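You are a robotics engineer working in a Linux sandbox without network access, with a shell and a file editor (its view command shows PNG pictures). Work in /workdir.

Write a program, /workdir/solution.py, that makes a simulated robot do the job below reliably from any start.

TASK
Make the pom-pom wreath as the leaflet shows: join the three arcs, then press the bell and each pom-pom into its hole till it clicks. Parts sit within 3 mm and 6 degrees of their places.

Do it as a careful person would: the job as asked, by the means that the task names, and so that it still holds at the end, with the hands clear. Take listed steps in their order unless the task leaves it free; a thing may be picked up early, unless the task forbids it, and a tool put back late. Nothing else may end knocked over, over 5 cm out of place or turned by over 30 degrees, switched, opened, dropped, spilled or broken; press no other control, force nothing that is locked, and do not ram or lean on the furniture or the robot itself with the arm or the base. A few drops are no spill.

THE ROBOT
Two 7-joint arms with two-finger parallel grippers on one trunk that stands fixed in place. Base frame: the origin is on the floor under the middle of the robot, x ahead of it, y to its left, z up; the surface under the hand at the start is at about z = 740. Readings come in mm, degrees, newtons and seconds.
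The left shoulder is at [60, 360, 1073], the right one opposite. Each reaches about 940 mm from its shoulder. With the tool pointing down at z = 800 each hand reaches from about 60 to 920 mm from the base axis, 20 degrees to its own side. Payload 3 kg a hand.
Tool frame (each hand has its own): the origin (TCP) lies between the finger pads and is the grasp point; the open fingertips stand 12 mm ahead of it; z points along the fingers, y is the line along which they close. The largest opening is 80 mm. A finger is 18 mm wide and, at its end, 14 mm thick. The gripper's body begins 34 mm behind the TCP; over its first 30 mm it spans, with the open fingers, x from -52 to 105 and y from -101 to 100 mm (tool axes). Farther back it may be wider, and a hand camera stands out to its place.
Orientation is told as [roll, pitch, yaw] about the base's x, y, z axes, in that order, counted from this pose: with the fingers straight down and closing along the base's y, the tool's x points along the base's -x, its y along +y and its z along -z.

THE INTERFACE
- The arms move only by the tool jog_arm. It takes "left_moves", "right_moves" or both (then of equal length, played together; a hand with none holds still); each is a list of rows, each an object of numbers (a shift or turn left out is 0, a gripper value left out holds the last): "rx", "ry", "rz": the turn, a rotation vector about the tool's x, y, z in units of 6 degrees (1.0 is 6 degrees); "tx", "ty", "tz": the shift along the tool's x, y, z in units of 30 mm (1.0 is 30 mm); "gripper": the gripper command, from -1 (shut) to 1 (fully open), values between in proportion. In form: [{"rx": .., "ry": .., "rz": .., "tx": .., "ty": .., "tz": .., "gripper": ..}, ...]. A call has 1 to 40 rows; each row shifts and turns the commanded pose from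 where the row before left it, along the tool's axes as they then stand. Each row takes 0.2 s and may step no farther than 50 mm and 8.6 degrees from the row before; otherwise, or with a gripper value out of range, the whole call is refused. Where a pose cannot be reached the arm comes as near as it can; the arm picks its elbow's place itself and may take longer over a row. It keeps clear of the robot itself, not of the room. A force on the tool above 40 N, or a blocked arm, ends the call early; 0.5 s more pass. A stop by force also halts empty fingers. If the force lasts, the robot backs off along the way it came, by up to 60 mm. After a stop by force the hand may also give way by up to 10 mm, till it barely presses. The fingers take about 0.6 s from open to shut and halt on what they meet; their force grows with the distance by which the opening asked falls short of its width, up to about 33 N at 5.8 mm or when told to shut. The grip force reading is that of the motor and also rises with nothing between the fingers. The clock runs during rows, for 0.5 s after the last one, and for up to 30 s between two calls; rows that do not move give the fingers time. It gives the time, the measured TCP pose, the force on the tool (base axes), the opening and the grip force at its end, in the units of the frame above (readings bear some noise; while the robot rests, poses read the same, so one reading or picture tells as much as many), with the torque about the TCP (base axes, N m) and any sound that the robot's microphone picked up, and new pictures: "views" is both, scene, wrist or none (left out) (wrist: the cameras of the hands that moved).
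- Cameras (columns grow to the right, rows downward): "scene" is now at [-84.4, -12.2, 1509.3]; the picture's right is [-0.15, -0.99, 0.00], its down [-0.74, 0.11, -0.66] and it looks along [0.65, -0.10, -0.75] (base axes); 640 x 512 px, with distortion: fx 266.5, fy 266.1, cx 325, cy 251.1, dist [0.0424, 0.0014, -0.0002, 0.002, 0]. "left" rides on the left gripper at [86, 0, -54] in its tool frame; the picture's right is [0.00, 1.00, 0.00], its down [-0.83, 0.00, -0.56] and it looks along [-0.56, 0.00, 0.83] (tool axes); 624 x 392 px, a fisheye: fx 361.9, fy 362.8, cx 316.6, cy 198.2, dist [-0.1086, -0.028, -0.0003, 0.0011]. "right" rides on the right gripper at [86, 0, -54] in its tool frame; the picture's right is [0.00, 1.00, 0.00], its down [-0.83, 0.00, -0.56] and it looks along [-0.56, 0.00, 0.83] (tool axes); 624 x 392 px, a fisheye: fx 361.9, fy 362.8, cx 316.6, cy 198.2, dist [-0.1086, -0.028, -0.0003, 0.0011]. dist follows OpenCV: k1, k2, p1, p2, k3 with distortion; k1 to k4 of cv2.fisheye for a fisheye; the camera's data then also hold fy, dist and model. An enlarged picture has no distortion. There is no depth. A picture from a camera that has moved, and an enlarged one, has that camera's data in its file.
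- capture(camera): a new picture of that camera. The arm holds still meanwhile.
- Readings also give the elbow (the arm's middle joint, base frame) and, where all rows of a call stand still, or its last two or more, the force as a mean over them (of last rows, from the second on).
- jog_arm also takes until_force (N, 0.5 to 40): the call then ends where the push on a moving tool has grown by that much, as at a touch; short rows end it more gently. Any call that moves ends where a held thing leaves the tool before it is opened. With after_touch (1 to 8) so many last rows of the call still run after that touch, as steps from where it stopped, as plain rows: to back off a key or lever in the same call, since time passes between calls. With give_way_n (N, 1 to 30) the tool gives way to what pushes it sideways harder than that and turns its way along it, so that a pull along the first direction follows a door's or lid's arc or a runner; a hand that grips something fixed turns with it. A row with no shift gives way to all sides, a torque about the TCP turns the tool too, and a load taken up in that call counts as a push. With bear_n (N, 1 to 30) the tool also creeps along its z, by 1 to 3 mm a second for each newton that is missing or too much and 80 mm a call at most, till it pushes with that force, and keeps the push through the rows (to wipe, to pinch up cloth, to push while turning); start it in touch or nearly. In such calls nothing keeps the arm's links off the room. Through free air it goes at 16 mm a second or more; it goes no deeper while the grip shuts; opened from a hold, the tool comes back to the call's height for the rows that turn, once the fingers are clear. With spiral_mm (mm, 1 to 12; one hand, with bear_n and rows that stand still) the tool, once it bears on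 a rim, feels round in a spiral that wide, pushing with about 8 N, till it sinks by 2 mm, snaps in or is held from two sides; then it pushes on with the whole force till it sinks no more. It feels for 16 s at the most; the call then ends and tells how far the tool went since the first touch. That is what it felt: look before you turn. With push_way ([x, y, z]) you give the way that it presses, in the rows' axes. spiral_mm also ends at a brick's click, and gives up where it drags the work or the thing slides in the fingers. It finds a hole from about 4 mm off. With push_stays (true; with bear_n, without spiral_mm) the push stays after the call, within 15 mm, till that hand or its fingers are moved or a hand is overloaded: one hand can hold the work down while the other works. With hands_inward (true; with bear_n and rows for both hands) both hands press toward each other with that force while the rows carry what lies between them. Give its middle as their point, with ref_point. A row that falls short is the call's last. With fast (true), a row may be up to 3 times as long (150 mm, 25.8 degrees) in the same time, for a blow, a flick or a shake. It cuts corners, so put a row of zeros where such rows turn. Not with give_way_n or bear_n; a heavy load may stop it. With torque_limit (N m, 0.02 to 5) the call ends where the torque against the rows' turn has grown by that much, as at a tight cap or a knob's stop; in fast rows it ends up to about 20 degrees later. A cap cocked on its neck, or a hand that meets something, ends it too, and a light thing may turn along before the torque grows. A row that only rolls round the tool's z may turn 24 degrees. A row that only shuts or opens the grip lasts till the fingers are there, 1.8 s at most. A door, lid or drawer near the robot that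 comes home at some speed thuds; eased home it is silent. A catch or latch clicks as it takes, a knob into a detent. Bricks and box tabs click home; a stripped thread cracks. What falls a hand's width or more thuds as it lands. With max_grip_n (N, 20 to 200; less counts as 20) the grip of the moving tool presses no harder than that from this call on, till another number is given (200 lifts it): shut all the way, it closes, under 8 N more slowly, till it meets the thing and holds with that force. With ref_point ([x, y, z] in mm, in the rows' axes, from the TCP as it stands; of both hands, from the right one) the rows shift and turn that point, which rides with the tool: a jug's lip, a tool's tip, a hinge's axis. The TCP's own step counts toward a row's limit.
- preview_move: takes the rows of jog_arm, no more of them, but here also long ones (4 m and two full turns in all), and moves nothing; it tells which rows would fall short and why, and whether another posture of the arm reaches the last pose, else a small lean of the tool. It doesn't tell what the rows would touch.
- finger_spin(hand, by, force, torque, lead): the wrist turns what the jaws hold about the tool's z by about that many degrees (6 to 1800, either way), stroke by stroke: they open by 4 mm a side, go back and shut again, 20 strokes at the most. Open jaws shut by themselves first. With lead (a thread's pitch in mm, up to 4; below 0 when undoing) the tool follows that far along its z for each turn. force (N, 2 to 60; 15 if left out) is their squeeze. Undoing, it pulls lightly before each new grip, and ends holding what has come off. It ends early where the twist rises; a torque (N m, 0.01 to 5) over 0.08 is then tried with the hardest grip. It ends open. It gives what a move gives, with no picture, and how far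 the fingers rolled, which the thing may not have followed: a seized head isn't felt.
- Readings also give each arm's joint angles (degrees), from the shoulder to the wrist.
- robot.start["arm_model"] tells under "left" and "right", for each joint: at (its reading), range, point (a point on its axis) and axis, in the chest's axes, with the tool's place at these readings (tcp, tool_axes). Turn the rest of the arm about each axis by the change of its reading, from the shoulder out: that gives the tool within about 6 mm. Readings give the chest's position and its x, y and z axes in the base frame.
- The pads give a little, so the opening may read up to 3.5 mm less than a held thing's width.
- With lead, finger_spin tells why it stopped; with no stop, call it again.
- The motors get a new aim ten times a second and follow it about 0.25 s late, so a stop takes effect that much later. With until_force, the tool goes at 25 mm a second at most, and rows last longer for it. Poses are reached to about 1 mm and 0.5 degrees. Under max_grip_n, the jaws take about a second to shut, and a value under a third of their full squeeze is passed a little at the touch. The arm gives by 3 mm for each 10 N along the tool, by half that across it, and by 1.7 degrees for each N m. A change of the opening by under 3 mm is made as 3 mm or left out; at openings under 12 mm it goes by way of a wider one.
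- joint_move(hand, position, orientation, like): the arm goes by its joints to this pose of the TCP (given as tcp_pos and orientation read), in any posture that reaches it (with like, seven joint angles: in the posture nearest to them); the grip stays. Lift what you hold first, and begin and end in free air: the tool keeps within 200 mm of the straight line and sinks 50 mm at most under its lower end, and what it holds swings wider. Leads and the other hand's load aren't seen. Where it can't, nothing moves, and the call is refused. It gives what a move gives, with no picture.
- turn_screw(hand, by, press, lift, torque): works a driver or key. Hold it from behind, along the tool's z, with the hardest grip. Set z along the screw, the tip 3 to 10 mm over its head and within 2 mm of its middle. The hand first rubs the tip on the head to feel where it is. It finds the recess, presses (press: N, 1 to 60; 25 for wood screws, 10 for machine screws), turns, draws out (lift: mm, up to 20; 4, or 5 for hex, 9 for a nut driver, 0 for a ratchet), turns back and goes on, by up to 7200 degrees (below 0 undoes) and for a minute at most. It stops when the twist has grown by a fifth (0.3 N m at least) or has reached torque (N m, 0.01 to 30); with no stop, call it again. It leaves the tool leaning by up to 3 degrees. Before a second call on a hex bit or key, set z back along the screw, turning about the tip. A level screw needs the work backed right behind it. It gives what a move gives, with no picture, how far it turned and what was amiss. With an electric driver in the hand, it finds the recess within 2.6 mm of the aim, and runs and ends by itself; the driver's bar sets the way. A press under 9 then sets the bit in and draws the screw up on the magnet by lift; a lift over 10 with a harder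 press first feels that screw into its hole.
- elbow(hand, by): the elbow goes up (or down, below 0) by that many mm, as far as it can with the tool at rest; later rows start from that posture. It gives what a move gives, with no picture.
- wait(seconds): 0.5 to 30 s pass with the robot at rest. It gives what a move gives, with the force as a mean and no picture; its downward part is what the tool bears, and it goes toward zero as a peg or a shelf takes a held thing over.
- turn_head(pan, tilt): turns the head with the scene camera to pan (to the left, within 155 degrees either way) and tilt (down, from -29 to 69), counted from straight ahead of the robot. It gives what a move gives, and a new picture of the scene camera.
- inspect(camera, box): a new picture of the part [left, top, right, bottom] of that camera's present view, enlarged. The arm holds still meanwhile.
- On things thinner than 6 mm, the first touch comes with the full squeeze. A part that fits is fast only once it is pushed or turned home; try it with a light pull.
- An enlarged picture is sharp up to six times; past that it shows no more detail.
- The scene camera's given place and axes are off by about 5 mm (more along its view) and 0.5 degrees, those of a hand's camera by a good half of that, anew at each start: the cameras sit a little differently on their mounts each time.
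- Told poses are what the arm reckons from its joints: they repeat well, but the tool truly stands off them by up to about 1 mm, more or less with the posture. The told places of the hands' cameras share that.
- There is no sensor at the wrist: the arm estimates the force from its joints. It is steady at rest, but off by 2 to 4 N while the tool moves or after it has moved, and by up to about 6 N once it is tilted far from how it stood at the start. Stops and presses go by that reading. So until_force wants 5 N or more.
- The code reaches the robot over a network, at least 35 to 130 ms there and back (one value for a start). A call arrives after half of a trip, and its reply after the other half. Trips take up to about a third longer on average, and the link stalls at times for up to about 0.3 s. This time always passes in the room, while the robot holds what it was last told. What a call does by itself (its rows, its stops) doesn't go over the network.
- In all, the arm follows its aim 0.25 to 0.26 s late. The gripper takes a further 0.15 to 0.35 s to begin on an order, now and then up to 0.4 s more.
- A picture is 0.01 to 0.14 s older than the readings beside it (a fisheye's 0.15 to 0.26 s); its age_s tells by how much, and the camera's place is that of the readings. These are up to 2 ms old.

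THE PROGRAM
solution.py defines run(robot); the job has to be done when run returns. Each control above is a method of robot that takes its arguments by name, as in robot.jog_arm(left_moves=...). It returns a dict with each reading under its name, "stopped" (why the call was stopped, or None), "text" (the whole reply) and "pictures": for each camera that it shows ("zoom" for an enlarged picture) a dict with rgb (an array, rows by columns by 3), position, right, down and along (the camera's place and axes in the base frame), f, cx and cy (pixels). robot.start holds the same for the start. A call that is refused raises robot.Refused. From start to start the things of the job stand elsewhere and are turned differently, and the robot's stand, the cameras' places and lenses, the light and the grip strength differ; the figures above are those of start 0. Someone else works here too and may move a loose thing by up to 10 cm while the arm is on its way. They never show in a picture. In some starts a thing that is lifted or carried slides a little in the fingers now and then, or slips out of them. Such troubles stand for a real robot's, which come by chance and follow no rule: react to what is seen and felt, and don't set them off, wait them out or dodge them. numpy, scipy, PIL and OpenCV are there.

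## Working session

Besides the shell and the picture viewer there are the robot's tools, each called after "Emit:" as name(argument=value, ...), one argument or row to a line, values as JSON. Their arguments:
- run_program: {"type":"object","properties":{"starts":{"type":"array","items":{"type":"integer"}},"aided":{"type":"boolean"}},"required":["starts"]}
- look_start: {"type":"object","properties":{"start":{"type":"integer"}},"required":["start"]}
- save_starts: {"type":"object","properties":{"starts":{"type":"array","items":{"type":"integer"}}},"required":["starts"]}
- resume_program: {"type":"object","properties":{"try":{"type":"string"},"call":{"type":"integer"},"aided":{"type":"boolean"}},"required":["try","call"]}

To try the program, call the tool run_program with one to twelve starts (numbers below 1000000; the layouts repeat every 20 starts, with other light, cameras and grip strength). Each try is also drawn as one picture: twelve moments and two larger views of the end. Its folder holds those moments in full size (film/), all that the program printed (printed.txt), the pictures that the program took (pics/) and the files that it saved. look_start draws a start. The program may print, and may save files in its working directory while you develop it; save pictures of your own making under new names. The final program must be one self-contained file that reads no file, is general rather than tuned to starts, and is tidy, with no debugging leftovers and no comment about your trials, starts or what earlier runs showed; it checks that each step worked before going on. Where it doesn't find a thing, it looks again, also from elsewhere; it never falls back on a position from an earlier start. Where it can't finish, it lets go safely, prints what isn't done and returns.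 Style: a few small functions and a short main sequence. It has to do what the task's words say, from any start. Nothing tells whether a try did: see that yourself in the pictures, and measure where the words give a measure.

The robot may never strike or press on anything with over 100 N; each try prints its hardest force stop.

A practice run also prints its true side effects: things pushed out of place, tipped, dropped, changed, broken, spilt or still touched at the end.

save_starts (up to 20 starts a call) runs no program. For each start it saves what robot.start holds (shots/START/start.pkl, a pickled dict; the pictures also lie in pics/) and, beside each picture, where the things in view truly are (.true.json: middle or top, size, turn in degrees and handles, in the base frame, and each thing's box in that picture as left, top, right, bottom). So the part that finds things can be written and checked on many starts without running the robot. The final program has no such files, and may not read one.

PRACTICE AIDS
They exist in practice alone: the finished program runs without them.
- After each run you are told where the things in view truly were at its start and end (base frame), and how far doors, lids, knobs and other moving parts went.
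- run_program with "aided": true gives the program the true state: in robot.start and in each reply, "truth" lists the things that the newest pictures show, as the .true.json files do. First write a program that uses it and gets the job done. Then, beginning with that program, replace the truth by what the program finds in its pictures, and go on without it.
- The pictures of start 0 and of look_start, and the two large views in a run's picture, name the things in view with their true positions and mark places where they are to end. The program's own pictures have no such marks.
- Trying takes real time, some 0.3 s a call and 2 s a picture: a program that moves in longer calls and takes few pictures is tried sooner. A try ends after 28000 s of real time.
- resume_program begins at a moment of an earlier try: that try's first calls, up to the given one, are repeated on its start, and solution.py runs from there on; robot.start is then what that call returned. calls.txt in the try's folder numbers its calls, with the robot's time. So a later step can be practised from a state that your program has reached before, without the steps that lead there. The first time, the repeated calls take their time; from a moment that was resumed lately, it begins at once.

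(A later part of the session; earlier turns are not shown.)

```bash
cd /workdir && cat s6_skills.py
```

```text
# ---------------------------------------------------------------- moving the hands and the things

SURVEY_POSES = ((450, 420, 0, 15), (700, 420, 0, 8), (700, 110, 0, 8), (450, 110, 0, 15),
                (560, 170, -90, 15), (560, 200, -180, 0))  # x, y, yaw and pitch of the left hand
SURVEY_ORDER = {"left": (0, 1, 2, 3, 4, 5), "right": (3, 2, 1, 0, 4, 5)}
MEETING_POINT, MEETING_LEAN = np.array([520.0, 0.0, 905.0]), 49.5
PRESS_FORCE, ARM_STIFFNESS = 31.0, 3.3
IN_HOLE = (-2.0, SEAT_DEPTH - 3.5)  # how far short of its seat a pressed peg may stand that is in its hole
ON_WOOD = SEAT_DEPTH - 1.8  # and beyond which it surely is not
PROBES = np.vstack([np.zeros((2, 3)), heading(np.array([180, 0, 120, 300, 240, 60]))])
PEG_LEAN = 2 * MEETING_LEAN - 90  # toward the taker's camera, which so sees the tip past the ball


def meeting_axes(hand):
    return tool_axes(-90 * SIDE[hand], -MEETING_LEAN)


def parked(hand):
    return Pose(np.array([470.0, 400.0 * SIDE[hand], 1020.0]), meeting_axes(hand))


def go(rig, scene, hand, goal, opening=None):
    """Travel over the things on the table, with what the hand holds."""
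    points = np.vstack([hand_points(80)] + [rig.load[hand]] * (rig.load[hand] is not None))
    path = route(Room(scene), hand, rig.aim[hand], goal, points)
    rig.move({hand: path}, opening=None if opening is None else {hand: opening})


def park(rig, scene, hand):
    if np.linalg.norm(rig.aim[hand].at - parked(hand).at) > 25:
        go(rig, scene, hand, parked(hand))
    if rig.strayed(hand) > 20:
        rig.unwind(hand)


def travel(rig, scene, hand, goal, opening=None):
    """Like go, once the other hand is out of the way."""
    park(rig, scene, OTHER[hand])
    if rig.strayed(hand) > 75 and rig.load[hand] is None:
        park(rig, scene, hand)
    go(rig, scene, hand, goal, opening)


def survey(rig, scene, sway):
    """Look over the whole table with both hands and map it; sway shifts the viewpoints."""
    views = []
    for step in range(len(SURVEY_POSES)):
        paths = {}
        for hand in HANDS:
            x, y, yaw, pitch = SURVEY_POSES[SURVEY_ORDER[hand][step]]
            paths[hand] = [Pose(np.array([x, y * SIDE[hand], 1040.0]) + sway, tool_axes(yaw * SIDE[hand], pitch))]
        rig.move(paths, opening=dict.fromkeys(HANDS, 0))
        views += rig.look(*HANDS)
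    rig.move({hand: [parked(hand)] for hand in HANDS})
    if scene.fixed is None:
        learn_greys(views)
        calibrate(views)
    map_table(views, scene)


def look_at_ball(rig, scene, ball, hand, pose, opening):
    travel(rig, scene, hand, pose, opening)
    if not observe(ball, *rig.look(hand), scene):
        scene.doubted.append(ball)
        raise Setback(f"the {NAME[ball.kind]} is not where it was seen")


def look_at_arc(rig, scene, arc, hand, pose, opening):
    travel(rig, scene, hand, pose, opening)
    frame, shown = fit_frame(*rig.look(hand), arc.frame, arc.count)
    if len(shown) < 3:
        raise Setback("an arc is not where it was seen")
    arc.set_frame(frame)


def close_in(rig, scene, thing, plans, hands=HANDS):
    """Hover over the best of the plans and look again, till the look bears it out; None if none does."""
    for _ in range(3):
        plan = choose(Room(scene, [thing]), plans(thing), hands)
        if plan is None:
            return None
        first = plan.poses[0]
        if isinstance(thing, Ball):
            look_at_ball(rig, scene, thing, plan.hand, Pose(thing.at, first.axes).backed(80), plan.opening)
        else:
            look_at_arc(rig, scene, thing, plan.hand, first.backed(100), plan.opening)
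        alike = [other for other in plans(thing) if other.poses[0].angle_to(first) < 32]
        if plan := choose(Room(scene, [thing]), alike, [plan.hand]):
            return plan
    return None


def take_hold(rig, plan, thinnest, thickest):
    """Go down to the plan's first pose and shut the fingers on a part of such a width."""
    hand, pose = plan.hand, plan.poses[0]
    rig.move({hand: [pose.backed(36)]}, opening={hand: plan.opening})
    rig.move({hand: [pose]}, step=5, until_force=12)
    came_to = rig.grip(hand, 0)
    if not max(thinnest - 4, 2.5) < came_to < thickest + 2:
        rig.grip(hand, max(plan.opening, came_to + 8))
        raise Setback(f"the fingers shut to {came_to:.0f} mm, not to {thinnest:.0f}")


def grasp(rig, scene, plan, thing, thinnest, thickest):
    """Take hold of a thing and lift it; gives the pose at which it was taken."""
    scene.failed_grips.append(plan.poses[0])
    take_hold(rig, plan, thinnest, thickest)
    hand, pose = plan.hand, rig.pose(plan.hand)
    rig.load[hand] = pose.to_tool(thing.outline() - 20 * UP)
    rig.move({hand: [rig.aim[hand].backed(12), rig.aim[hand].backed(12).shifted(30 * UP)]}, step=10)
    scene.failed_grips.clear()
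    return pose


def let_go(rig, hand, opening):
    rig.grip(hand, opening)
    rig.load[hand] = None
    rig.move({hand: [rig.aim[hand].backed(40)]}, step=14)


def put_down(rig, scene, hand, pose, opening):
    """Lower what the hand holds to that pose, or till it touches, and let go."""
    travel(rig, scene, hand, pose.shifted(28 * UP))
    rig.try_move({hand: [pose]}, step=4, until_force=7)
    let_go(rig, hand, opening)


def lay_ball_aside(rig, scene, ball):
    """Take a ball to a free place and lay it there with its peg level; tells whether there was room to."""
    plan = close_in(rig, scene, ball, ball_grips)
    if plan is None:
        return False
    hand = plan.hand
    held = ball.moved_by(plan.poses[0].inverse())
    release = choose(Room(scene, [ball]), ball_releases(held, free_spots(scene, [ball], hand, ball.at, 65)), [hand])
    if release is None:
        raise Setback("there is no room to put a ball down")
    grasp(rig, scene, plan, ball, 2 * ball.radius, 2 * ball.radius + PEG)
    put_down(rig, scene, hand, release.poses[0], max(release.opening, rig.opening(hand) + 12))
    vars(ball).update(vars(held.moved_by(release.poses[0])))
    return True


def clear_balls(rig, scene, in_the_way):
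    """Lay aside those of the balls in the way that can be got at; one may free the next."""
    waiting = [ball for ball in scene.balls if in_the_way(ball) and not scene.is_doubted(ball)]
    for _ in range(2):
        waiting = [ball for ball in waiting if not lay_ball_aside(rig, scene, ball)]


def free_arc(rig, scene, arc, plans):
    """Clear the balls off an arc, and from beside it till the fingers have room; gives the best plan."""
    for gap in (3, 25, 55):
        clear_balls(rig, scene, lambda ball: min(gap_to(arc, at[None]) - r for at, r in ball.spheres()) < gap)
        if plan := choose(Room(scene, [arc]), plans(arc)):
            return plan
    return None


def lift_arc(rig, scene, arc, plans, hands=HANDS):
    """Gives the plan that was followed and the arc's frame in the tool's."""
    plan = close_in(rig, scene, arc, plans, hands)
    if plan is None:
        raise Setback("there is no room to take hold of an arc")
    held = grasp(rig, scene, plan, arc, OUTER - INNER, OUTER - INNER + 1).inverse() @ arc.frame
    held.at[1] = np.copysign(HOLE_CIRCLE, held.at[1])
    return plan, held


def carry_arc(rig, scene, arc, goals):
    plans = partial(arc_grips, goals=goals)
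    if free_arc(rig, scene, arc, plans) is None:
        plans = partial(plans, least_margin=MARGINS[1])
    plan, held = lift_arc(rig, scene, arc, plans)
    put_down(rig, scene, plan.hand, plan.poses[1].shifted(-0.5 * UP), 62)
    arc.set_frame(plan.poses[1] @ held)
    look_at_arc(rig, scene, arc, plan.hand, plan.poses[1].backed(100), 62)


def lay_arc_aside(rig, scene, arc):
    spot = free_spots(scene, [], "left" if arc.point(0)[1] > 0 else "right", arc.point(0), 115)[0]
    carry_arc(rig, scene, arc, [Arc(at_height(spot, ARC_TOP) - 70 * heading(a), a) for a in range(0, 360, 45)])


def clear_arcs(rig, scene, place, but):
    """Move the loose arcs that lie on a place."""
    for arc in [arc for arc in scene.arcs if arc is not but and gap_to(place, arc.outline()) < 12]:
        lay_arc_aside(rig, scene, arc)


def clear_site(rig, scene):
    clear_balls(rig, scene, lambda ball: level_distance(ball.at, scene.site.centre) < RING_ROOM + 10)


# ---------------------------------------------------------------- the ring

def lay_hanger(rig, scene):
    """Step 1: the arc with the loop goes where there is room for the whole ring."""
    if len(scene.arcs) < 3:
        raise Setback("not all three arcs are in sight")
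    hangers = [arc for arc in scene.arcs if arc.has_loop]
    scene.site = choose_site(scene, (hangers or scene.arcs)[0])
    if len(hangers) != 1:
        loops = np.vstack([arc.loop() for arc in scene.arcs])
        clear_balls(rig, scene, lambda ball: level_distance(ball.at, loops).min() < 35)
        raise Setback("it is not clear which arc has the loop")
    hanger = hangers[0]
    clear_site(rig, scene)
    if level_distance(hanger.outline(), scene.site.outline()).max() > 1:
        clear_arcs(rig, scene, scene.site, hanger)
        carry_arc(rig, scene, hanger, [scene.site])
    scene.arcs.remove(hanger)
    scene.ring = scene.site = hanger


def look_at_ring(rig, scene, hand, axes, count):
    """Look down on the ring, fitted as that many arcs; gives the view, its frame and the holes that show."""
    middle = replace(scene.ring, count=count).holes().mean(0)
    travel(rig, scene, hand, Pose(middle + 25 * axes[:, 0], axes).backed(135), 62)
    view, = rig.look(hand)
    return view, *fit_frame(view, scene.ring.frame, count)


def gap_error(view, frame):
    """How much too wide the gap is that two joined arcs leave for the last one."""
    first, second = (fit_frame(view, Pose(frame.at, frame.axes @ turn(UP * by)), 1)[0] for by in (0, 120))
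    socket, tab = HOLE_CIRCLE * heading(np.array([-60, 60]))
    return level_distance(first.to_base(socket), second.to_base(tab)) - level_distance(socket, tab)


def narrow_gap(rig, scene, by):
    """Turn the second arc in the play of its joint, so that the gap narrows by that much."""
    second, joint = Arc(scene.ring.centre, scene.ring.angle + 120), scene.ring.point(60)
    spin = turn(UP * np.degrees(by / (1.5 * HOLE_CIRCLE)))
    if plan := choose(Room(scene, [scene.ring]), arc_grips(second, [second], pitches=(0,))):
        travel(rig, scene, plan.hand, plan.poses[0].backed(60), plan.opening)
        take_hold(rig, plan, OUTER - INNER, OUTER - INNER + 1)
        rig.try_move({plan.hand: [Pose(joint - spin @ joint, spin) @ rig.aim[plan.hand]]}, rest=2)
        let_go(rig, plan.hand, 62)


def ready_joint(rig, scene, hand, axes):
    """See that the ring can take its next arc; gives the frame which that arc is to have."""
    ring = scene.ring
    for tries_left in (3, 2, 1, 0):
        view, frame, shown = look_at_ring(rig, scene, hand, axes, ring.count)
        if len(shown) < 3 * ring.count:
            raise Setback("the ring is not where it was")
        ring.set_frame(frame)
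        error = gap_error(view, frame) if ring.count == 2 else 0
        if abs(error) < 1.5 or not tries_left:
            return Pose(frame.at, frame.axes @ turn(UP * 120 * ring.count))
        narrow_gap(rig, scene, error)


def lower_arc(rig, hand, pose):
    """Lower an arc into its joints; where it catches on one, feel round till it drops in."""
    rig.move({hand: [pose.shifted(15 * UP)]}, step=4)
    for radius in (1.5, 3.0, None):
        rig.try_move({hand: [pose.shifted(-2 * UP)]}, step=2, until_force=7)
        above = rig.pose(hand).at[2] - pose.at[2]
        if above < 2.5:  # stop pushing, or the fingers would drop on the table as they open
            return rig.move({hand: [Pose(at_height(rig.aim[hand].at, pose.at[2] + above), rig.aim[hand].axes)]})
        if radius:
            circle = [pose.shifted((above - 2) * UP + radius * heading(angle)) for angle in range(0, 361, 30)]
            rig.move({hand: circle + [pose.shifted((above - 2) * UP)]})
    raise Setback("the arc caught on the joint")


def join_arc(rig, scene):
    """Steps 2 and 3: an arc's socket is lowered over the ring's tab."""
    if not scene.arcs:
        raise Setback("no loose arc is in sight")
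    ring, place = scene.ring, scene.ring.next_arc()
    arc = min(scene.arcs, key=lambda arc: gap_to(place, arc.outline()))
    clear_site(rig, scene)
    clear_arcs(rig, scene, place, arc)
    plans = partial(arc_grips, goals=[place], senses=(1,), pitches=(0,))
    plan = free_arc(rig, scene, arc, plans)
    if plan is None:
        return lay_arc_aside(rig, scene, arc)
    hand = plan.hand
    goal = ready_joint(rig, scene, hand, plan.poses[1].axes)
    _, held = lift_arc(rig, scene, arc, plans, [hand])
    travel(rig, scene, hand, (goal @ held.inverse()).shifted(25 * UP))
    frame, shown = fit_frame(*rig.look(hand), rig.pose(hand) @ held, 1, tilt_slack=0.5, height_slack=2.0)
    middle = ARC_FRAME_HOLES[:4].mean(0)
    if len(shown) < 2 or abs(frame.to_base(middle) - (rig.pose(hand) @ held).to_base(middle))[2] > 4:
        raise Setback("the arc has slid in the fingers")
    pose = goal @ frame.inverse() @ rig.pose(hand)
    lower_arc(rig, hand, pose)
    let_go(rig, hand, 62)
    _, frame, shown = look_at_ring(rig, scene, hand, pose.axes, ring.count + 1)
    if np.bincount(shown // 4, minlength=ring.count + 1).min() < 3:
        raise Setback("the arc does not sit in the ring")
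    scene.arcs.remove(arc)
    ring.set_frame(frame)
    ring.count += 1


# ---------------------------------------------------------------- the bell and the pom-poms

def pinch_peg(rig, scene, ball):
    """Pick a ball up by its peg, laying it elsewhere first if need be; gives the hand and the ball in its frame."""
    for _ in range(12):
        if plan := close_in(rig, scene, ball, peg_pinches):
            held = ball.moved_by(grasp(rig, scene, plan, ball, PEG_WIDTH, PEG_WIDTH).inverse())
            scene.balls.remove(ball)
            return plan.hand, replace(held, at=held.at * [1, 0, 1], peg=unit(held.peg * [1, 0, 0.4]))
        if not ball.peg_is_sure and len(close_views(ball)) < 3 and (plan := choose(Room(scene), ball_views(ball))):
            look_at_ball(rig, scene, ball, plan.hand, plan.poses[0], plan.opening)
        elif not lay_ball_aside(rig, scene, ball):
            clear_balls(rig, scene, lambda other: other is not ball and level_distance(other.at, ball.at) < 140)
    raise Setback(f"the peg of a {NAME[ball.kind]} cannot be reached")


def hand_over(rig, scene, giver, held):
    """The other hand takes the ball from behind, along its peg; gives the ball in its tool frame."""
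    taker = OTHER[giver]
    axes = meeting_axes(giver) @ turn(Y * np.degrees(np.arcsin(held.peg[2])))
    travel(rig, scene, giver, Pose(MEETING_POINT - axes @ held.at, axes))
    rig.move({taker: [Pose(MEETING_POINT, meeting_axes(taker)).backed(75)]}, opening={taker: 66})
    view, = rig.look(taker)
    ball = held.moved_by(rig.pose(giver))
    pose = Pose(sight_held_ball(view, ball), meeting_axes(taker))
    rig.move({taker: [pose.backed(30), pose]}, step=15)
    if abs(rig.grip(taker, 0) - 2 * ball.radius + 1) > 3:
        rig.grip(taker, 66)
        raise Setback(f"the other hand did not get hold of the {NAME[ball.kind]}")
    rig.load[taker] = lattice(64, *[(-32, 32)] * 3)
    let_go(rig, giver, 26)
    rig.move({giver: [rig.aim[giver].backed(40), parked(giver)]})
    return taker, Ball(ball.kind, 0.5 * UP, turn(Y * PEG_LEAN) @ UP, True)


def seat_pose(scene, hand, held, k, like=None):
    plans = [plan for plan in insertions(held, scene.ring, k) if like is None or plan.poses[0].angle_to(like) < 60]
    plan = choose(Room(scene), plans, [hand])
    if plan is None:
        raise Setback("there is no room over the hole")
    return plan.poses[0]


def deepened(held, depth):
    """A held ball that lies that much farther out of the hand, on the camera's line of sight to its tip."""
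    sight = held.tip - CAMERA_AT
    return replace(held, at=held.at + sight * depth / (sight @ held.peg))


def with_tip_at(held, tip):
    """A held ball whose tip shows at that point: the first millimetre off is a slide, the rest a turn."""
    slide = (tip - held.tip) / max(np.linalg.norm(tip - held.tip), 1)
    held = deepened(replace(held, at=held.at + slide), -slide @ held.peg / 2)
    sight = unit(tip - CAMERA_AT)
    across = np.cross(sight, np.cross(tip - held.at, sight)) / (held.radius + PEG)
    if across @ across > 0.9:
        raise Setback(f"the {NAME[held.kind]} sits askew in the fingers")
    return replace(held, peg=across + sight * np.sqrt(1 - across @ across))


def measure_peg(rig, scene, hand, held, axes):
    """Look at the held ball's peg against the bare table inside the ring; gives the ball as it sits."""
    sight = unit(axes @ (held.tip - CAMERA_AT))
    tip = at_height(scene.ring.centre + 25 * sight, TABLE) + sight * 85 / sight[2]
    travel(rig, scene, hand, Pose(tip - axes @ held.tip, axes))
    view, = rig.look(hand)
    tip = find_tip(view, held.moved_by(rig.pose(hand)))
    if tip is None:
        raise Setback("the peg does not show")
    return with_tip_at(held, rig.pose(hand).to_tool(tip))


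def find_hole(rig, scene, hand, pose, k):
    rig.move({hand: [pose.shifted(65 * UP - 35 * pose.axes[:, 0])]})
    frame, shown = fit_frame(*rig.look(hand), scene.ring.frame, 3, scene.seated())
    if not len(shown) or level_distance(frame.to_base(ARC_FRAME_HOLES[shown]), scene.ring.hole(k)).min() > 15:
        raise Setback("the hole is not where it should be")
    scene.ring.set_frame(frame)
    rig.move({hand: [pose.shifted(30 * UP)]})


def press(rig, hand, seat):
    """Set the peg down lightly and, if it dips in, push till it clicks; gives how far short of its seat it stands."""
    height = 2.5
    for _ in range(6):
        reached = rig.try_move({hand: [seat.shifted(height * UP)]}, step=2, rest=1, until_force=PRESS_FORCE - 6)
        missing = PRESS_FORCE - rig.push(hand)
        if "snap" in rig.sounds or rig.pose(hand).at[2] - seat.at[2] > ON_WOOD or missing < 3 or not reached:
            break
        height -= min(missing / ARM_STIFFNESS, 6)
    short = rig.pose(hand).at[2] - seat.at[2]
    rig.try_move({hand: [rig.pose(hand)]})
    return short


def insert(rig, hand, seat, held):
    """Try the peg in one place; gives whether it clicked, and how far short of its seat it stands."""
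    rig.move({hand: [rig.aim[hand].shifted(5 * UP), seat.shifted((SEAT_DEPTH + 5) * UP)]}, step=15, rest=1)
    rig.aim[hand], rig.sounds, width = rig.pose(hand), "", rig.opening(hand)
    for tries_left in (2, 1, 0):
        short = press(rig, hand, seat)
        if "snap" in rig.sounds or not IN_HOLE[0] < short < IN_HOLE[1]:
            return "snap" in rig.sounds, short
        rig.grip(hand, 2 * held.radius + 6)  # a peg that jams rights itself once it is let go
        if not tries_left or abs(rig.grip(hand, 0) - width) > 2:
            let_go(rig, hand, 2 * held.radius + 10)
            raise Setback(f"the {NAME[held.kind]} did not click")


def seat_ball(rig, scene, hand, held, k):
    """Aim the peg at hole k, feel round about till it goes in, and press till it clicks."""
    seat = seat_pose(scene, hand, held, k)
    for spread in (2.0, 3.4, 1.2):
        held = measure_peg(rig, scene, hand, held, seat.axes)
        find_hole(rig, scene, hand, seat_pose(scene, hand, held, k, seat), k)
        for tried, probe in enumerate(PROBES):
            seat = seat_pose(scene, hand, held, k, seat)
            clicked, short = insert(rig, hand, seat.shifted(spread * seat.axes @ probe), held)
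            if clicked:
                return
            if not IN_HOLE[0] < short < SEAT_DEPTH + 12:
                raise Setback("the peg met neither its hole nor the wood beside it")
            if not tried:  # it stands on the wood, which tells how far it sticks out of the hand
                held = deepened(held, short - SEAT_DEPTH)
        rig.move({hand: [rig.aim[hand].shifted(30 * UP)]}, step=10)
    raise Setback("the peg does not find its hole")


def fit_ball(rig, scene, kind, k):
    """Steps 4 to 7: fetch a ball of that kind and press it into hole k."""
    clear_site(rig, scene)
    balls = [ball for ball in scene.balls if ball.kind == kind]
    if not balls:
        raise Setback(f"no loose {NAME[kind]} is in sight")
    ball = min(balls, key=lambda ball: (choose(Room(scene, [ball]), peg_pinches(ball)) is None, not ball.peg_is_sure))
    hand, held = hand_over(rig, scene, *pinch_peg(rig, scene, ball))
    seat_ball(rig, scene, hand, held, k)
    scene.filled[k] = kind
    let_go(rig, hand, 2 * held.radius + 10)
```

```bash
cd /workdir && cat s7_main.py && cat s5_plan.py
```

```text
# ---------------------------------------------------------------- the job

PATIENCE = 10  # setbacks in a row at one step of the leaflet


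def open_holes(scene):
    return [(kind, k) for kind, holes in LEAFLET for k in holes if k not in scene.filled]


def progress(scene):
    return len(scene.filled) + (scene.ring.count if scene.ring else 0)


def assemble(rig, scene):
    """Carry on with the leaflet's steps from wherever the work stands."""
    if scene.ring is None:
        lay_hanger(rig, scene)
    while scene.ring.count < 3:
        join_arc(rig, scene)
    for kind, k in open_holes(scene):
        fit_ball(rig, scene, kind, k)


def stand_clear(rig, scene):
    """Draw the hands back, lay down whatever they still hold, and park them."""
    if scene.fixed is None:
        return
    for hand in HANDS:
        if rig.pose(hand).at[2] < 950:
            rig.try_move({hand: [rig.aim[hand].backed(50)]}, step=15)
        if rig.opening(hand) < 2.5:
            rig.load[hand] = None
    for hand in sorted(HANDS, key=lambda hand: rig.load[hand] is not None):
        if rig.load[hand] is not None:
            spot = free_spots(scene, [], hand, rig.pose(hand).at, abs(rig.load[hand]).max() + 25)[0]
            put_down(rig, scene, hand, Pose(at_height(spot, TABLE + 14), tool_axes(-45 * SIDE[hand])), 70)
        park(rig, scene, hand)


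def report(scene):
    undone = ["the arcs are not all joined"] * (scene.ring is None or scene.ring.count < 3)
    undone += [f"hole {k} lacks its {NAME[kind]}" for kind, k in open_holes(scene)]
    print("Not done: " + "; ".join(undone) + "." if undone else "The wreath is made.")


def run(robot):
    rig, scene, setbacks = Rig(robot), Scene(), []
    while open_holes(scene) and setbacks.count(progress(scene)) < PATIENCE:
        try:
            stand_clear(rig, scene)
            survey(rig, scene, 35 * heading(140.0 * len(setbacks)) * bool(setbacks))
            assemble(rig, scene)
        except (Setback, ValueError) as setback:  # the latter from a fit that has nothing to go on
            print(f"Setback: {setback}.")
            setbacks.append(progress(scene))
    for _ in range(3):
        with suppress(Setback):
            stand_clear(rig, scene)
            break
    report(scene)


# ---------------------------------------------------------------- planning

MARGINS = (-np.inf, -10, 2, 4, 6, 8, 11)
RING_ROOM = 150.0  # kept free of loose things round the ring's middle


def lattice(step, *spans):
    ticks = [np.linspace(low, high, int(np.ceil((high - low) / step)) + 1) for low, high in spans]
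    return np.stack(np.meshgrid(*ticks), -1).reshape(-1, 3)


# Points of the hand in its tool frame: the body, its rear, the camera and the wrist.
BODY = np.vstack([lattice(10, (-20, 20), (-101, 101), (-34, -34)), lattice(32, (-32, 32), (-101, 101), (-108, -50)),
                  lattice(12, (-52, -30), (-16, 16), (-45, -45)), lattice(12, (75, 111), (-13, 13), (-48, -48)),
                  lattice(40, (-52, 111), (-16, 16), (-82, -82)), 90 * heading(np.arange(0, 360, 20)) - 110 * UP])


@cache
def hand_points(opening):
    """The hand, with all the space that its fingers sweep as they shut."""
    half = opening / 2
    return np.vstack([BODY, lattice(5, (-9, 9), (-half - 14, half + 14), (12, 12)),
                      lattice(10, (-10, 10), (-half - 19, half + 19), (-12, -12)),
                      lattice(10, (-10, 10), (-half - 26, half + 26), (-22, -22))])


class Room:
    """Tells how near the hand comes to the things on the table."""

    def __init__(self, scene, without=()):
        def roof(heights, margin):
            raised = np.where(heights > TABLE, heights, 0).astype(np.float32)
            return cv2.dilate(raised, disc(margin / CELL)) + 0.7 * margin

        heights = scene.heights(without)
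        least = replace(scene, fixed=cv2.erode(scene.fixed, disc(-MARGINS[1] / CELL))).heights(without)
        self.failed_grips = scene.failed_grips
        self.roofs = np.array([roof(least, 0)] + [roof(heights, margin) for margin in MARGINS[2:]])

    def is_futile(self, pose):
        """Whether a grip much like this one has just failed twice."""
        return sum(level_distance(pose.at, other.at) < 15 and pose.angle_to(other) < 40
                   for other in self.failed_grips) >= 2

    def margin(self, poses, points):
        """Below zero, the hand fits only if the foreign things are that much smaller than guessed."""
        points = np.vstack([pose.to_base(points) for pose in poses])
        if points[:, 2].min() < TABLE + 1.5:
            return MARGINS[0]
        return MARGINS[(height_at(self.roofs, points) < points[:, 2]).all(1).sum()]


def strain(hand, pose):
    """How awkward a pose is for an arm; infinite where it is out of reach."""
    reach, wrist_room = (level_distance(pose.backed(distance).at, shoulder(hand)) for distance in (200, 330))
    _, yaw, easiest = lean_and_yaw(hand, pose)
    if min(reach, wrist_room) < 330 or reach > 775 or abs(yaw - easiest) > 160 or pose.at[1] * SIDE[hand] < -200:
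        return np.inf
    return ((reach - 520) / 170) ** 2 + ((yaw - easiest) / 110) ** 2


@dataclass
class Plan:
    """Poses that one hand is to take, with its fingers at that opening."""
    cost: float
    poses: list
    opening: float
    least_margin: float = 2
    hand: str = None


def choose(room, plans, hands=HANDS):
    """The best of the plans that a hand has room to follow, or None."""
    rated = [replace(plan, hand=hand, cost=plan.cost + sum(strain(hand, pose) for pose in plan.poses))
             for plan in plans for hand in hands]
    best = Plan(np.inf, [], 0)
    for plan in sorted(rated, key=lambda plan: plan.cost):
        if plan.cost - MARGINS[-1] >= best.cost:
            break
        poses = [pose.backed(distance) for pose in plan.poses for distance in (0, 15, 40, 80)]
        margin = room.margin(poses, hand_points(plan.opening))
        if margin >= plan.least_margin and plan.cost - margin < best.cost and not room.is_futile(plan.poses[0]):
            best = replace(plan, cost=plan.cost - margin)
    return best if best.poses else None


def peg_pinches(ball):
    """The fingers stand across the peg, just clear of its collar, with the camera at the peg's end."""
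    rise = np.degrees(np.arcsin(ball.peg[2]))
    if ball.peg_is_sure and -13 < rise < 40:
        axes = tool_axes(bearing(ball.peg) + 180, rise if rise > 13 else 0)
        pose = Pose(ball.at + axes[:, 0] * (ball.radius + PEG + 1.5), axes).backed(2)
        yield from (Plan(cost, [pose], opening) for cost, opening in ((0, 24), (2, 16)))


def ball_grips(ball):
    """Grips across the ball, best those that leave it easy to lay level; at need, from the peg's tip to its back."""
    peg = ball.peg if ball.peg_is_sure else np.zeros(3)
    for yaw, pitch, roll, back in product(range(0, 360, 10), (0, 12, -12, 25, -25), (0, 15, -15), (1, 7)):
        axes = tool_axes(yaw, pitch, roll)
        forward, across, down = peg @ axes
        cost = (abs(pitch) + 2 * abs(roll)) / 10 + back / 6
        if abs(across) < 0.72:
            levelling = np.degrees(np.arctan2(down, abs(forward))) * np.sign(forward)
            cost += 5 * abs(across) + max(-levelling - 15, levelling - 40, 0) / 5
            for extra, play in ((0, 11), (3, 6)):
                yield Plan(cost + extra, [Pose(ball.at, axes).backed(back)], 2 * ball.radius + play, MARGINS[1])
        elif abs(across) > 0.92:
            pose = Pose((ball.tip + ball.at - ball.radius * np.sign(across) * axes[:, 1]) / 2, axes).backed(back)
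            yield Plan(cost + 10 + 60 * (1 - abs(across)), [pose], 2 * ball.radius + PEG + 10, MARGINS[1])


def ball_releases(held, spots):
    """Ways to put a ball, given in the tool frame, down with its peg level and open to a pinch."""
    for (rank, spot), yaw, pitch in product(enumerate(spots), range(0, 360, 30), range(-20, 41, 5)):
        axes = tool_axes(yaw, pitch)
        pose = Pose(at_height(spot, TABLE + held.radius + 0.5) - axes @ held.at, axes)
        laid = held.moved_by(pose)
        rise = np.degrees(np.arcsin(laid.peg[2])) * held.peg_is_sure
        pinches = islice(peg_pinches(replace(laid, peg=heading(bearing(laid.peg)))), 1)
        yield Plan(rank + abs(rise) / 2 + abs(pitch) / 20, [pose] + [pinch.poses[0] for pinch in pinches],
                   2 * held.radius + 14)


def close_views(ball):
    """The sides from which a ball has been seen from near by."""
    return [unit(origin - point) for origin, point, weight in ball.sightings if weight > 2]


def ball_views(ball):
    """Poses to look at a ball from; best those from a side that it has not been seen from."""
    for yaw, pitch in product(range(0, 360, 30), (-10, 10, 25)):
        pose = Pose(ball.at, tool_axes(yaw, pitch)).backed(90)
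        side = unit(pose.to_base(CAMERA_AT) - ball.at)
        yield Plan(12 * max([side @ other for other in close_views(ball)], default=0) + pitch / 15, [pose], 50)


def arc_grips(arc, goals, senses=(1, -1), pitches=(0, 12, -12, 24, -24), least_margin=2):
    """Grips across an arc, each with the pose that puts it at one of the goals; a leaning hand reaches farther."""
    places = [along for along in range(-42, 43, 7) if not arc.has_loop or abs(along - LOOP_ANGLE) > 14]
    for along, sense, pitch, goal in product(places, senses, pitches, goals):
        z = TABLE + 14 + abs(pitch) / 10
        grip = Pose(at_height(arc.point(along), z), tool_axes(arc.angle + along + 90 * sense, pitch))
        release = goal.frame @ arc.frame.inverse() @ grip
        for cost, opening, shift in ((0, 62, 0), (2.5, 52, 0), (3, 62, -6), (3, 62, 6)):
            poses = [grip.shifted(shift * grip.axes[:, 1]), release]
            yield Plan(cost + abs(along) / 7 + abs(pitch) / 2, poses, opening, least_margin)


def free_spots(scene, without, hand, near, room_wanted):
    """A few places on the bare table, off the ring's site, that are handy for that hand; best first."""
    points = table_plane(TABLE)
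    free = depth_in((scene.heights(without) <= TABLE) & (level_distance(points, scene.site.centre) > RING_ROOM))
    reach = level_distance(points, shoulder(hand))
    cost = ((reach - 500) / 90) ** 2 + level_distance(points, near) / 150 + np.maximum(room_wanted - free, 0) / 3
    cost[(points[..., 1] * SIDE[hand] < -100) | (abs(points[..., 1]) > 520) | (free < room_wanted / 2)] = np.inf
    spots = []
    while len(spots) < 4 and np.isfinite(cost.min()):
        spots.append(points[np.unravel_index(cost.argmin(), MAP_SHAPE)])
        cost[level_distance(points, spots[-1]) < 50] = np.inf
    if not spots:
        raise Setback("there is no free place on the table")
    return spots


def gap_to(arc, points):
    """About how far the nearest of the points lies outside an arc."""
    angles = np.clip(wrapped(bearing(points - arc.centre) - arc.angle), -55, 60)
    return level_distance(points, arc.point(angles)).min() - (OUTER - INNER) / 2


def choose_site(scene, hanger):
    """Where to build the ring: in easy reach of both hands, and with little to clear away."""
    clearance = depth_in((scene.fixed <= TABLE) & ~footprint(scene.blocks))

    def cost(site):
        reach = max(level_distance(site.centre, shoulder(hand)) for hand in HANDS)
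        balls = sum(level_distance(ball.at, site.centre) < RING_ROOM + 20 for ball in scene.balls)
        plain = [arc.outline() for arc in scene.arcs if arc is not hanger]
        arcs = sum(gap_to(site, outline) < 30 for outline in plain)
        arcs += all(gap_to(Arc(site.centre, site.angle + 120), outline) < 30 for outline in plain)
        crowding = max(RING_ROOM + 10 - height_at(clearance, site.centre), 0)
        return (max(reach - 540, 0) / 50) ** 2 + balls + 4 * arcs + crowding / 3 + abs(wrapped(site.angle - 30)) / 200

    sites = [Arc(np.array([x, y, ARC_TOP]), angle, has_loop=True)
             for x, y, angle in product(range(410, 620, 20), range(-100, 101, 20), range(30, 360, 60))]
    stay = replace(hanger)
    return min(sites + [stay] * bool(hanger.centre[0] > 400), key=lambda site: cost(site) - 3 * (site is stay))


def route(room, hand, start, goal, points):
    """Up, across at the lowest height that leaves room, and down."""
    for z in (860, 900, 950, 1000, 1050):
        rise, fall = (Pose(at_height(pose.at, max(z, pose.at[2])), pose.axes) for pose in (start, goal))
        if room.margin(poses_between(hand, rise, fall, 25), points) == MARGINS[-1]:
            break
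    return [pose for pose in (rise, fall) if pose.at[2] > (start if pose is rise else goal).at[2] + 1] + [goal]


def insertions(held, ring, k):
    """Poses that seat a held ball in a hole, with the fingers shutting about along the ring's radius."""
    hole = ring.hole(k)
    for side, twist in product((90, -90), (0, 12, -12)):
        axes = tool_axes(bearing(hole - ring.centre) + side + twist)
        peg = axes @ held.peg
        axes = turn(unit(np.cross(UP, peg) + 1e-9) * np.degrees(np.arccos(-peg[2]))) @ axes
        yield Plan(abs(twist) / 6, [Pose(hole - UP * SEAT_DEPTH - axes @ held.tip, axes)], 2 * held.radius + 10)
```

```bash
cd /workdir && cat s1_base.py && cat s4_rig.py
```

```text
"""Make the pom-pom wreath: join the three arcs, then press in the bell and the pom-poms.

The hand cameras survey the table and are calibrated on the drilled holes. A bell or pom-pom
lies on its side, so one hand pinches its peg and the other takes the ball along the peg's
axis and presses it home. Lengths are in mm and angles in degrees, in the base frame.
"""
from contextlib import suppress
from dataclasses import dataclass, field, replace
from functools import cache, partial
from itertools import islice, product

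import cv2
import numpy as np
from scipy import ndimage
from scipy.cluster.hierarchy import fclusterdata
from scipy.optimize import least_squares
from scipy.spatial.transform import Rotation

# The kit. An arc's own frame has its origin in the ring's middle and its x axis through the
# arc's middle; the tab is at +60 degrees and the socket at -60.
TABLE, ARC_TOP, BLOCK_TOP = 740.0, 752.0, 762.0
INNER, HOLE_CIRCLE, OUTER = 66.0, 88.0, 110.0
ARC_HOLES = (45, 15, -15, -45)
LOOP_ANGLE, LOOP_AT, LOOP_RADIUS = -15, 119.0, 11.0
BLOCK_SIZE = (185.0, 120.0)
RADIUS = {"bell": 17.5, "red": 20.0, "green": 20.0, "white": 20.0}
FLUFF = 1.4  # a pom-pom looks that much bigger than it is to the fingers
NAME = {"bell": "bell", "red": "red pom-pom", "green": "green pom-pom", "white": "white pom-pom"}
COLLAR, PEG = 3.0, 12.0  # how far their ends stand out from the ball
PEG_WIDTH, SEAT_DEPTH = 5.5, PEG - COLLAR
BLUNT = 0.7  # a peg looks that much shorter than it is
# The leaflet's steps 4 to 7; the holes are counted round the ring from the one at the loop.
LEAFLET = (("bell", (0,)), ("red", (4, 8)), ("green", (2, 6, 10)), ("white", (1, 3, 5, 7, 9, 11)))

HANDS = ("left", "right")
SIDE = {"left": 1, "right": -1}
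OTHER = {"left": "right", "right": "left"}
X, Y, UP = np.eye(3)


class Setback(Exception):
    """A step did not work; it may be tried again."""


# ---------------------------------------------------------------- geometry

def unit(vector):
    return vector / np.linalg.norm(vector, axis=-1, keepdims=True)


def heading(angle):
    """The level unit vector(s) at that angle from the x axis."""
    angle = np.radians(angle)
    return np.stack([np.cos(angle), np.sin(angle), np.zeros_like(angle)], -1)


def bearing(vector):
    return np.degrees(np.arctan2(vector[..., 1], vector[..., 0]))


def wrapped(angle):
    return (angle + 180) % 360 - 180


def level_distance(a, b):
    return np.linalg.norm((a - b)[..., :2], axis=-1)


def at_height(point, z):
    return np.array([point[0], point[1], z], float)


def turn(vector):
    """The rotation matrix of a rotation vector in degrees."""
    return Rotation.from_rotvec(vector, degrees=True).as_matrix()


def tool_axes(yaw, pitch=0.0, roll=0.0):
    """Axes (columns) of a tool that points down; a positive pitch raises its camera."""
    return turn(UP * yaw) @ np.diag([-1.0, 1.0, -1.0]) @ turn(Y * pitch) @ turn(X * roll)


@dataclass
class Pose:
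    at: np.ndarray
    axes: np.ndarray

    def shifted(self, shift):
        return Pose(self.at + shift, self.axes)

    def backed(self, distance):
        return self.shifted(-distance * self.axes[:, 2])

    def angle_to(self, other):
        return np.degrees(Rotation.from_matrix(self.axes.T @ other.axes).magnitude())

    def to_base(self, points):
        return self.at + points @ self.axes.T

    def to_tool(self, points):
        return (points - self.at) @ self.axes

    def inverse(self):
        return Pose(self.to_tool(np.zeros(3)), self.axes.T)

    def __matmul__(self, other):
        return Pose(self.to_base(other.at), self.axes @ other.axes)


@dataclass(eq=False)
class Ball:
    """The bell or a pom-pom; peg is the way its peg points, once that has been seen."""
    kind: str
    at: np.ndarray
    peg: np.ndarray = field(default_factory=lambda: np.zeros(3))
    peg_is_sure: bool = False
    evidence: np.ndarray = 0.0
    sightings: list = field(default_factory=list)

    @property
    def radius(self):
        return RADIUS[self.kind]

    @property
    def tip(self):
        return self.at + self.peg * (self.radius + PEG)

    def moved_by(self, pose):
        return Ball(self.kind, pose.to_base(self.at), pose.axes @ self.peg, self.peg_is_sure)

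    def outline(self, margin=0):
        return self.at + (self.radius + margin) * heading(np.arange(0, 360, 20))

    def spheres(self):
        """Middles and radii of spheres that cover the ball and its peg."""
        return [(self.at, self.radius)] + [(self.at + self.peg * (self.radius + out), 5.0) for out in (2, 8)]


@dataclass(eq=False)
class Arc:
    """One arc, or several that are joined on at the first one's tab."""
    centre: np.ndarray
    angle: float
    count: int = 1
    has_loop: bool = False

    @property
    def frame(self):
        return Pose(self.centre, turn(UP * self.angle))

    def set_frame(self, frame):
        self.centre, self.angle = at_height(frame.at, ARC_TOP), float(bearing(frame.axes[:, 0]))

    def next_arc(self):
        return Arc(self.centre, self.angle + 120 * self.count)

    def point(self, angle, radius=HOLE_CIRCLE):
        return self.centre + np.asarray(radius)[..., None] * heading(self.angle + np.asarray(angle))

    def holes(self):
        return self.point([a + 120 * i for i in range(self.count) for a in ARC_HOLES])

    def hole(self, k):
        return self.point(LOOP_ANGLE + 30 * k)

    def outline(self):
        end = 120 * self.count - 60
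        sweep = np.linspace(-60, end, 24 * self.count)
        parts = [self.point(sweep, OUTER), self.point(sweep[::-1], INNER)]
        if self.count < 3:
            parts.insert(1, self.point([end, end + 7, end + 8, end], [95, 99, 79, 81]))
            parts.append(self.point([-60, -52, -53, -60], [81, 79, 99, 95]))
        return np.vstack(parts)

    def loop(self, radius=LOOP_RADIUS):
        return self.point(LOOP_ANGLE, LOOP_AT) + radius * heading(np.arange(0, 360, 30))


# ---------------------------------------------------------------- pictures

@dataclass
class Camera:
    """What is learnt of a hand camera: how it sits off its told place, and the table's colour."""
    shift: np.ndarray = field(default_factory=lambda: np.zeros(3))
    twist: np.ndarray = field(default_factory=lambda: np.zeros(3))
    grey: np.ndarray = field(default_factory=lambda: np.ones(3))


def unclipped(rgb):
    """Brightly lit wood overexposes the red; its green and blue tell what it would have been."""
    red, green, blue = np.moveaxis(rgb + np.float32(3), -1, 0)
    return np.dstack([np.where(red > 245, np.maximum(red, green * (green / blue) ** 0.6), red), green, blue])


class View:
    """A hand camera's picture, with the fingers that stand in it masked out."""

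    def __init__(self, picture, camera, fingers=()):
        self.picture, self.camera = picture, camera
        self.told_axes = unit(np.array([picture[k] for k in ("right", "down", "along")], float))
        self.rgb = unclipped(picture["rgb"])
        self.clear = np.ones(self.rgb.shape[:2], np.uint8)
        for corners in fingers:
            cv2.fillConvexPoly(self.clear, cv2.convexHull(self.project(corners).astype(np.int32)), 0)

    @property
    def at(self):
        return self.picture["position"] + self.camera.shift @ self.told_axes

    @property
    def axes(self):
        return turn(self.camera.twist).T @ self.told_axes

    def project(self, points):
        p = self.picture
        x, y, z = np.moveaxis((points - self.at) @ self.axes.T, -1, 0)
        off = np.hypot(x, y) + 1e-9
        angle = np.minimum(np.arctan2(off, z), 1.3)
        if p.get("model") == "fisheye":
            scale = angle * np.polyval([*p["dist"][::-1], 1], angle ** 2) / off
        else:
            scale = np.tan(angle) / off
        return np.stack([p["f"] * x * scale + p["cx"], p.get("fy", p["f"]) * y * scale + p["cy"]], -1)

    def sample(self, points):
        """The white-balanced colours at a grid of points, and which of the points are in view."""
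        pixels = self.project(points).astype(np.float32)
        rgb = cv2.remap(self.rgb, pixels, None, cv2.INTER_LINEAR, borderMode=cv2.BORDER_REPLICATE)
        seen = cv2.remap(self.clear, pixels, None, cv2.INTER_NEAREST) > 0
        seen &= unit(points - self.at) @ self.axes[2] > np.cos(np.radians(58))
        return rgb / self.camera.grey.astype(np.float32), seen


def grid(middle, half, step, across=X, along=Y):
    ticks = np.arange(-half, half + step / 2, step)
    return middle + ticks[:, None, None] * across + ticks[None, :, None] * along


def disc(radius):
    ticks = np.arange(-int(radius), int(radius) + 1)
    return (np.hypot(ticks[:, None], ticks) <= radius).astype(np.uint8)


def ramp(values, low, high):
    return np.clip((values - low) / (high - low), 0, 1)


def tints(rgb):
    """How much redder than blue, and than green, each colour is."""
    logs = np.log(rgb)
    return logs[..., 0] - logs[..., 2], logs[..., 0] - logs[..., 1]


def appearance(rgb, seen):
    """Four layers: the two tints, the log brightness, and fine texture (a lone edge has little)."""
    logs = np.log(rgb.mean(-1) + 10)
    fine = cv2.GaussianBlur(logs, (0, 0), 0.8) - cv2.GaussianBlur(logs, (0, 0), 2)
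    spread = np.clip(cv2.GaussianBlur(abs(fine), (0, 0), 1.5) * 4000, 0, 255).astype(np.uint8)
    smooth = cv2.GaussianBlur(rgb, (0, 0), 0.8)
    bright = np.log(smooth[..., 1] / np.median(rgb[seen, 1]))
    return np.array([*tints(smooth), bright, cv2.medianBlur(spread, 7) / 4000], np.float32)


def is_wood(warm, red):
    return (warm > 0.27) & (red > 0.1 * warm) & (red < 0.75 * warm)


def ball_masks(layers, step):
    """Where the appearance layers look like each kind of ball."""
    warm, red, bright, rough = layers
    levels = np.clip(128 + 100 * bright, 0, 255).astype(np.uint8)
    glare = levels > cv2.medianBlur(levels, 2 * int(50 / step) + 1) + 18.0
    pale = (warm < 0.27) & (abs(red) < 0.12) & (bright > np.where(rough > 0.025, -0.7, -0.2))
    return {"bell": (warm > 0.85) & (red < 0.7) & (bright > -0.9),
            "red": (red > 1.0) & (rough > 0.008),
            "green": (red < -0.5) & (rough > 0.008),
            "white": pale & ((warm > 0.03) | glare)}


def dark_spots(rgb, seen, step):
    """Grid places (fractional indices) of the drilled holes in a picture of the wood's plane."""
    bright = cv2.GaussianBlur(rgb[..., 0], (0, 0), 0.3 / step)
    dark = 1 - bright / cv2.morphologyEx(bright, cv2.MORPH_CLOSE, disc(5.5 / step))
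    wood = is_wood(*tints(rgb)) & seen
    _, _, stats, middles = cv2.connectedComponentsWithStats(((dark > 0.25) & seen).astype(np.uint8))
    rim = heading(np.arange(0, 360, 20))[:, :2] * 5.5 / step
    reach = int(5 / step)
    ticks = np.arange(-reach, reach + 1)
    spots = []
    for (_, _, *sides, area), middle in zip(stats, middles[:, ::-1]):
        if not (14 <= area * step ** 2 <= 55 and 4 <= min(sides) * step and max(sides) * step <= 9.5):
            continue
        if ndimage.map_coordinates(wood, (middle + rim).T, order=0).mean() < 0.9:
            continue
        i, j = np.rint(middle).astype(int)
        weight = ramp(dark[i - reach:i + reach + 1, j - reach:j + reach + 1], 0.15, 0.35)
        if weight.shape == (len(ticks), len(ticks)):
            weight = weight * disc(reach)
            spots.append([i + weight.sum(1) @ ticks / weight.sum(), j + weight.sum(0) @ ticks / weight.sum()])
    return np.reshape(spots, (-1, 2))


def find_holes(view, plane):
    """The holes that a view shows, as points of a plane grid."""
    across, along = plane[1, 0] - plane[0, 0], plane[0, 1] - plane[0, 0]
    spots = dark_spots(*view.sample(plane), np.linalg.norm(across))
    return plane[0, 0] + spots @ np.array([across, along])


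# ---------------------------------------------------------------- the robot

ROW_SHIFT, ROW_TURN, MOST_ROWS = 48.0, 8.2, 40
CAMERA_AT = np.array([86.0, 0.0, -54.0])
ELBOW_ON_TOP = [-23, -8, 0, 140, 45, 77, -135]  # the joint angles of a parked arm


def shoulder(hand):
    return np.array([60.0, 360.0 * SIDE[hand], 1073.0])


def lean_and_yaw(hand, pose):
    """The tool's lean as a rotation vector, its yaw, and the yaw at which the wrist is mid-range."""
    along = pose.axes[:, 2]
    axis = np.cross(along, UP)
    lean = axis / (np.linalg.norm(axis) + 1e-9) * np.degrees(np.arccos(np.clip(-along[2], -1, 1)))
    easiest = bearing(pose.at - shoulder(hand)) - 45 * SIDE[hand]
    yaw = bearing(-(turn(lean).T @ pose.axes)[:, 0])
    return lean, easiest + wrapped(yaw - easiest), easiest


def poses_between(hand, start, end, step=ROW_SHIFT):
    """Poses one row apart on a straight line; the yaw goes the way round that the wrist can."""
    (lean, yaw, _), (last_lean, last_yaw, _) = lean_and_yaw(hand, start), lean_and_yaw(hand, end)
    swing = np.linalg.norm(last_lean - lean)
    angle = np.hypot(abs(last_yaw - yaw) + 0.4 * swing, swing)
    count = int(np.ceil(max(np.linalg.norm(end.at - start.at) / step, angle / ROW_TURN, 1)))
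    return [Pose(start.at + share * (end.at - start.at),
                 turn(lean + share * (last_lean - lean)) @ tool_axes(yaw + share * (last_yaw - yaw)))
            for share in np.arange(1, count + 1) / count]


def row_between(start, end):
    spin = Rotation.from_matrix(start.axes.T @ end.axes).as_rotvec(degrees=True)
    return dict(zip(("tx", "ty", "tz", "rx", "ry", "rz"), map(float, [*start.to_tool(end.at) / 30, *spin / 6])))


def finger_corners(pose, opening):
    """The corners of boxes round the pad and the shank of each finger."""
    boxes = (((-2, 17), (-6, 15)), ((-2, 30), (-36, 0)))
    return [pose.to_base(np.array([[x, side * (opening / 2 + y), z] for x, y, z in product((-12, 12), *box)]))
            for side in (1, -1) for box in boxes]


class Rig:
    """Moves the hands, works the grips and takes pictures."""

    def __init__(self, robot):
        self.robot, self.state = robot, robot.start
        self.aim = {hand: self.pose(hand) for hand in HANDS}
        self.cameras = {hand: Camera() for hand in HANDS}
        self.load = dict.fromkeys(HANDS)
        self.sounds = ""

    def pose(self, hand):
        angles = Rotation.from_euler("xyz", self.state[hand + "_orientation"], degrees=True)
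        return Pose(np.array(self.state[hand + "_tcp_pos"], float), angles.as_matrix() @ tool_axes(0))

    def opening(self, hand):
        return self.state[hand + "_grip_width"]

    def push(self, hand):
        return self.state[hand + "_ft_force"][2]

    def strayed(self, hand):
        """How far the upper arm is rolled; the elbow wanders as the arm works."""
        return abs(self.state[hand + "_joint angles"][2])

    def unwind(self, hand):
        with suppress(self.robot.Refused):
            self.state = self.robot.joint_move(hand=hand, position=self.state[hand + "_tcp_pos"],
                                               orientation=self.state[hand + "_orientation"], like=ELBOW_ON_TOP)
            self.aim[hand] = self.pose(hand)

    def jog(self, rows, **options):
        try:
            self.state = self.robot.jog_arm(**{hand + "_moves": moves for hand, moves in rows.items()}, **options)
        except self.robot.Refused as refusal:
            self.aim.update({hand: self.pose(hand) for hand in rows})
            raise Setback(f"a move was refused: {refusal}") from None
        self.sounds += "".join(line for line in self.state["text"].splitlines() if line.startswith("heard"))
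        if self.state["stopped"]:
            self.aim.update({hand: self.pose(hand) for hand in rows})
        return not self.state["stopped"]

    def try_move(self, paths, opening=None, rest=0, step=ROW_SHIFT, **options):
        """Take each hand through its poses; tells whether they got there without a stop."""
        rows = {}
        for hand, path in paths.items():
            poses = [self.aim[hand]]
            for goal in path:
                poses += poses_between(hand, poses[-1], goal, step)
            rows[hand] = [row_between(*pair) for pair in zip(poses, poses[1:])]
            self.aim[hand] = poses[-1]
        for hand, width in (opening or {}).items():
            rows[hand][0]["gripper"] = width / 40 - 1
        count = max(map(len, rows.values())) + rest
        rows = {hand: moves + [{}] * (count - len(moves)) for hand, moves in rows.items()}
        return all(self.jog({hand: moves[first:first + MOST_ROWS] for hand, moves in rows.items()}, **options)
                   for first in range(0, count, MOST_ROWS))

    def move(self, paths, **options):
        if not self.try_move(paths, **options):
            raise Setback(f"the arm was stopped: {self.state['stopped']}")
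        for hand in paths:
            if np.linalg.norm(self.pose(hand).at - self.aim[hand].at) > 20:
                self.aim[hand] = self.pose(hand)
                raise Setback(f"the {hand} hand fell short")

    def grip(self, hand, opening):
        """Open or shut the fingers; gives the opening that they came to."""
        self.jog({hand: [{"gripper": opening / 40 - 1}]})
        return self.opening(hand)

    def look(self, *hands):
        """Let hands come to rest in free air and take a picture from each."""
        self.jog({hand: [{}] * 2 for hand in hands}, views="wrist")
        self.aim.update({hand: self.pose(hand) for hand in hands})
        return [View(self.state["pictures"][hand], self.cameras[hand],
                     finger_corners(self.pose(hand), self.opening(hand))) for hand in hands]
```

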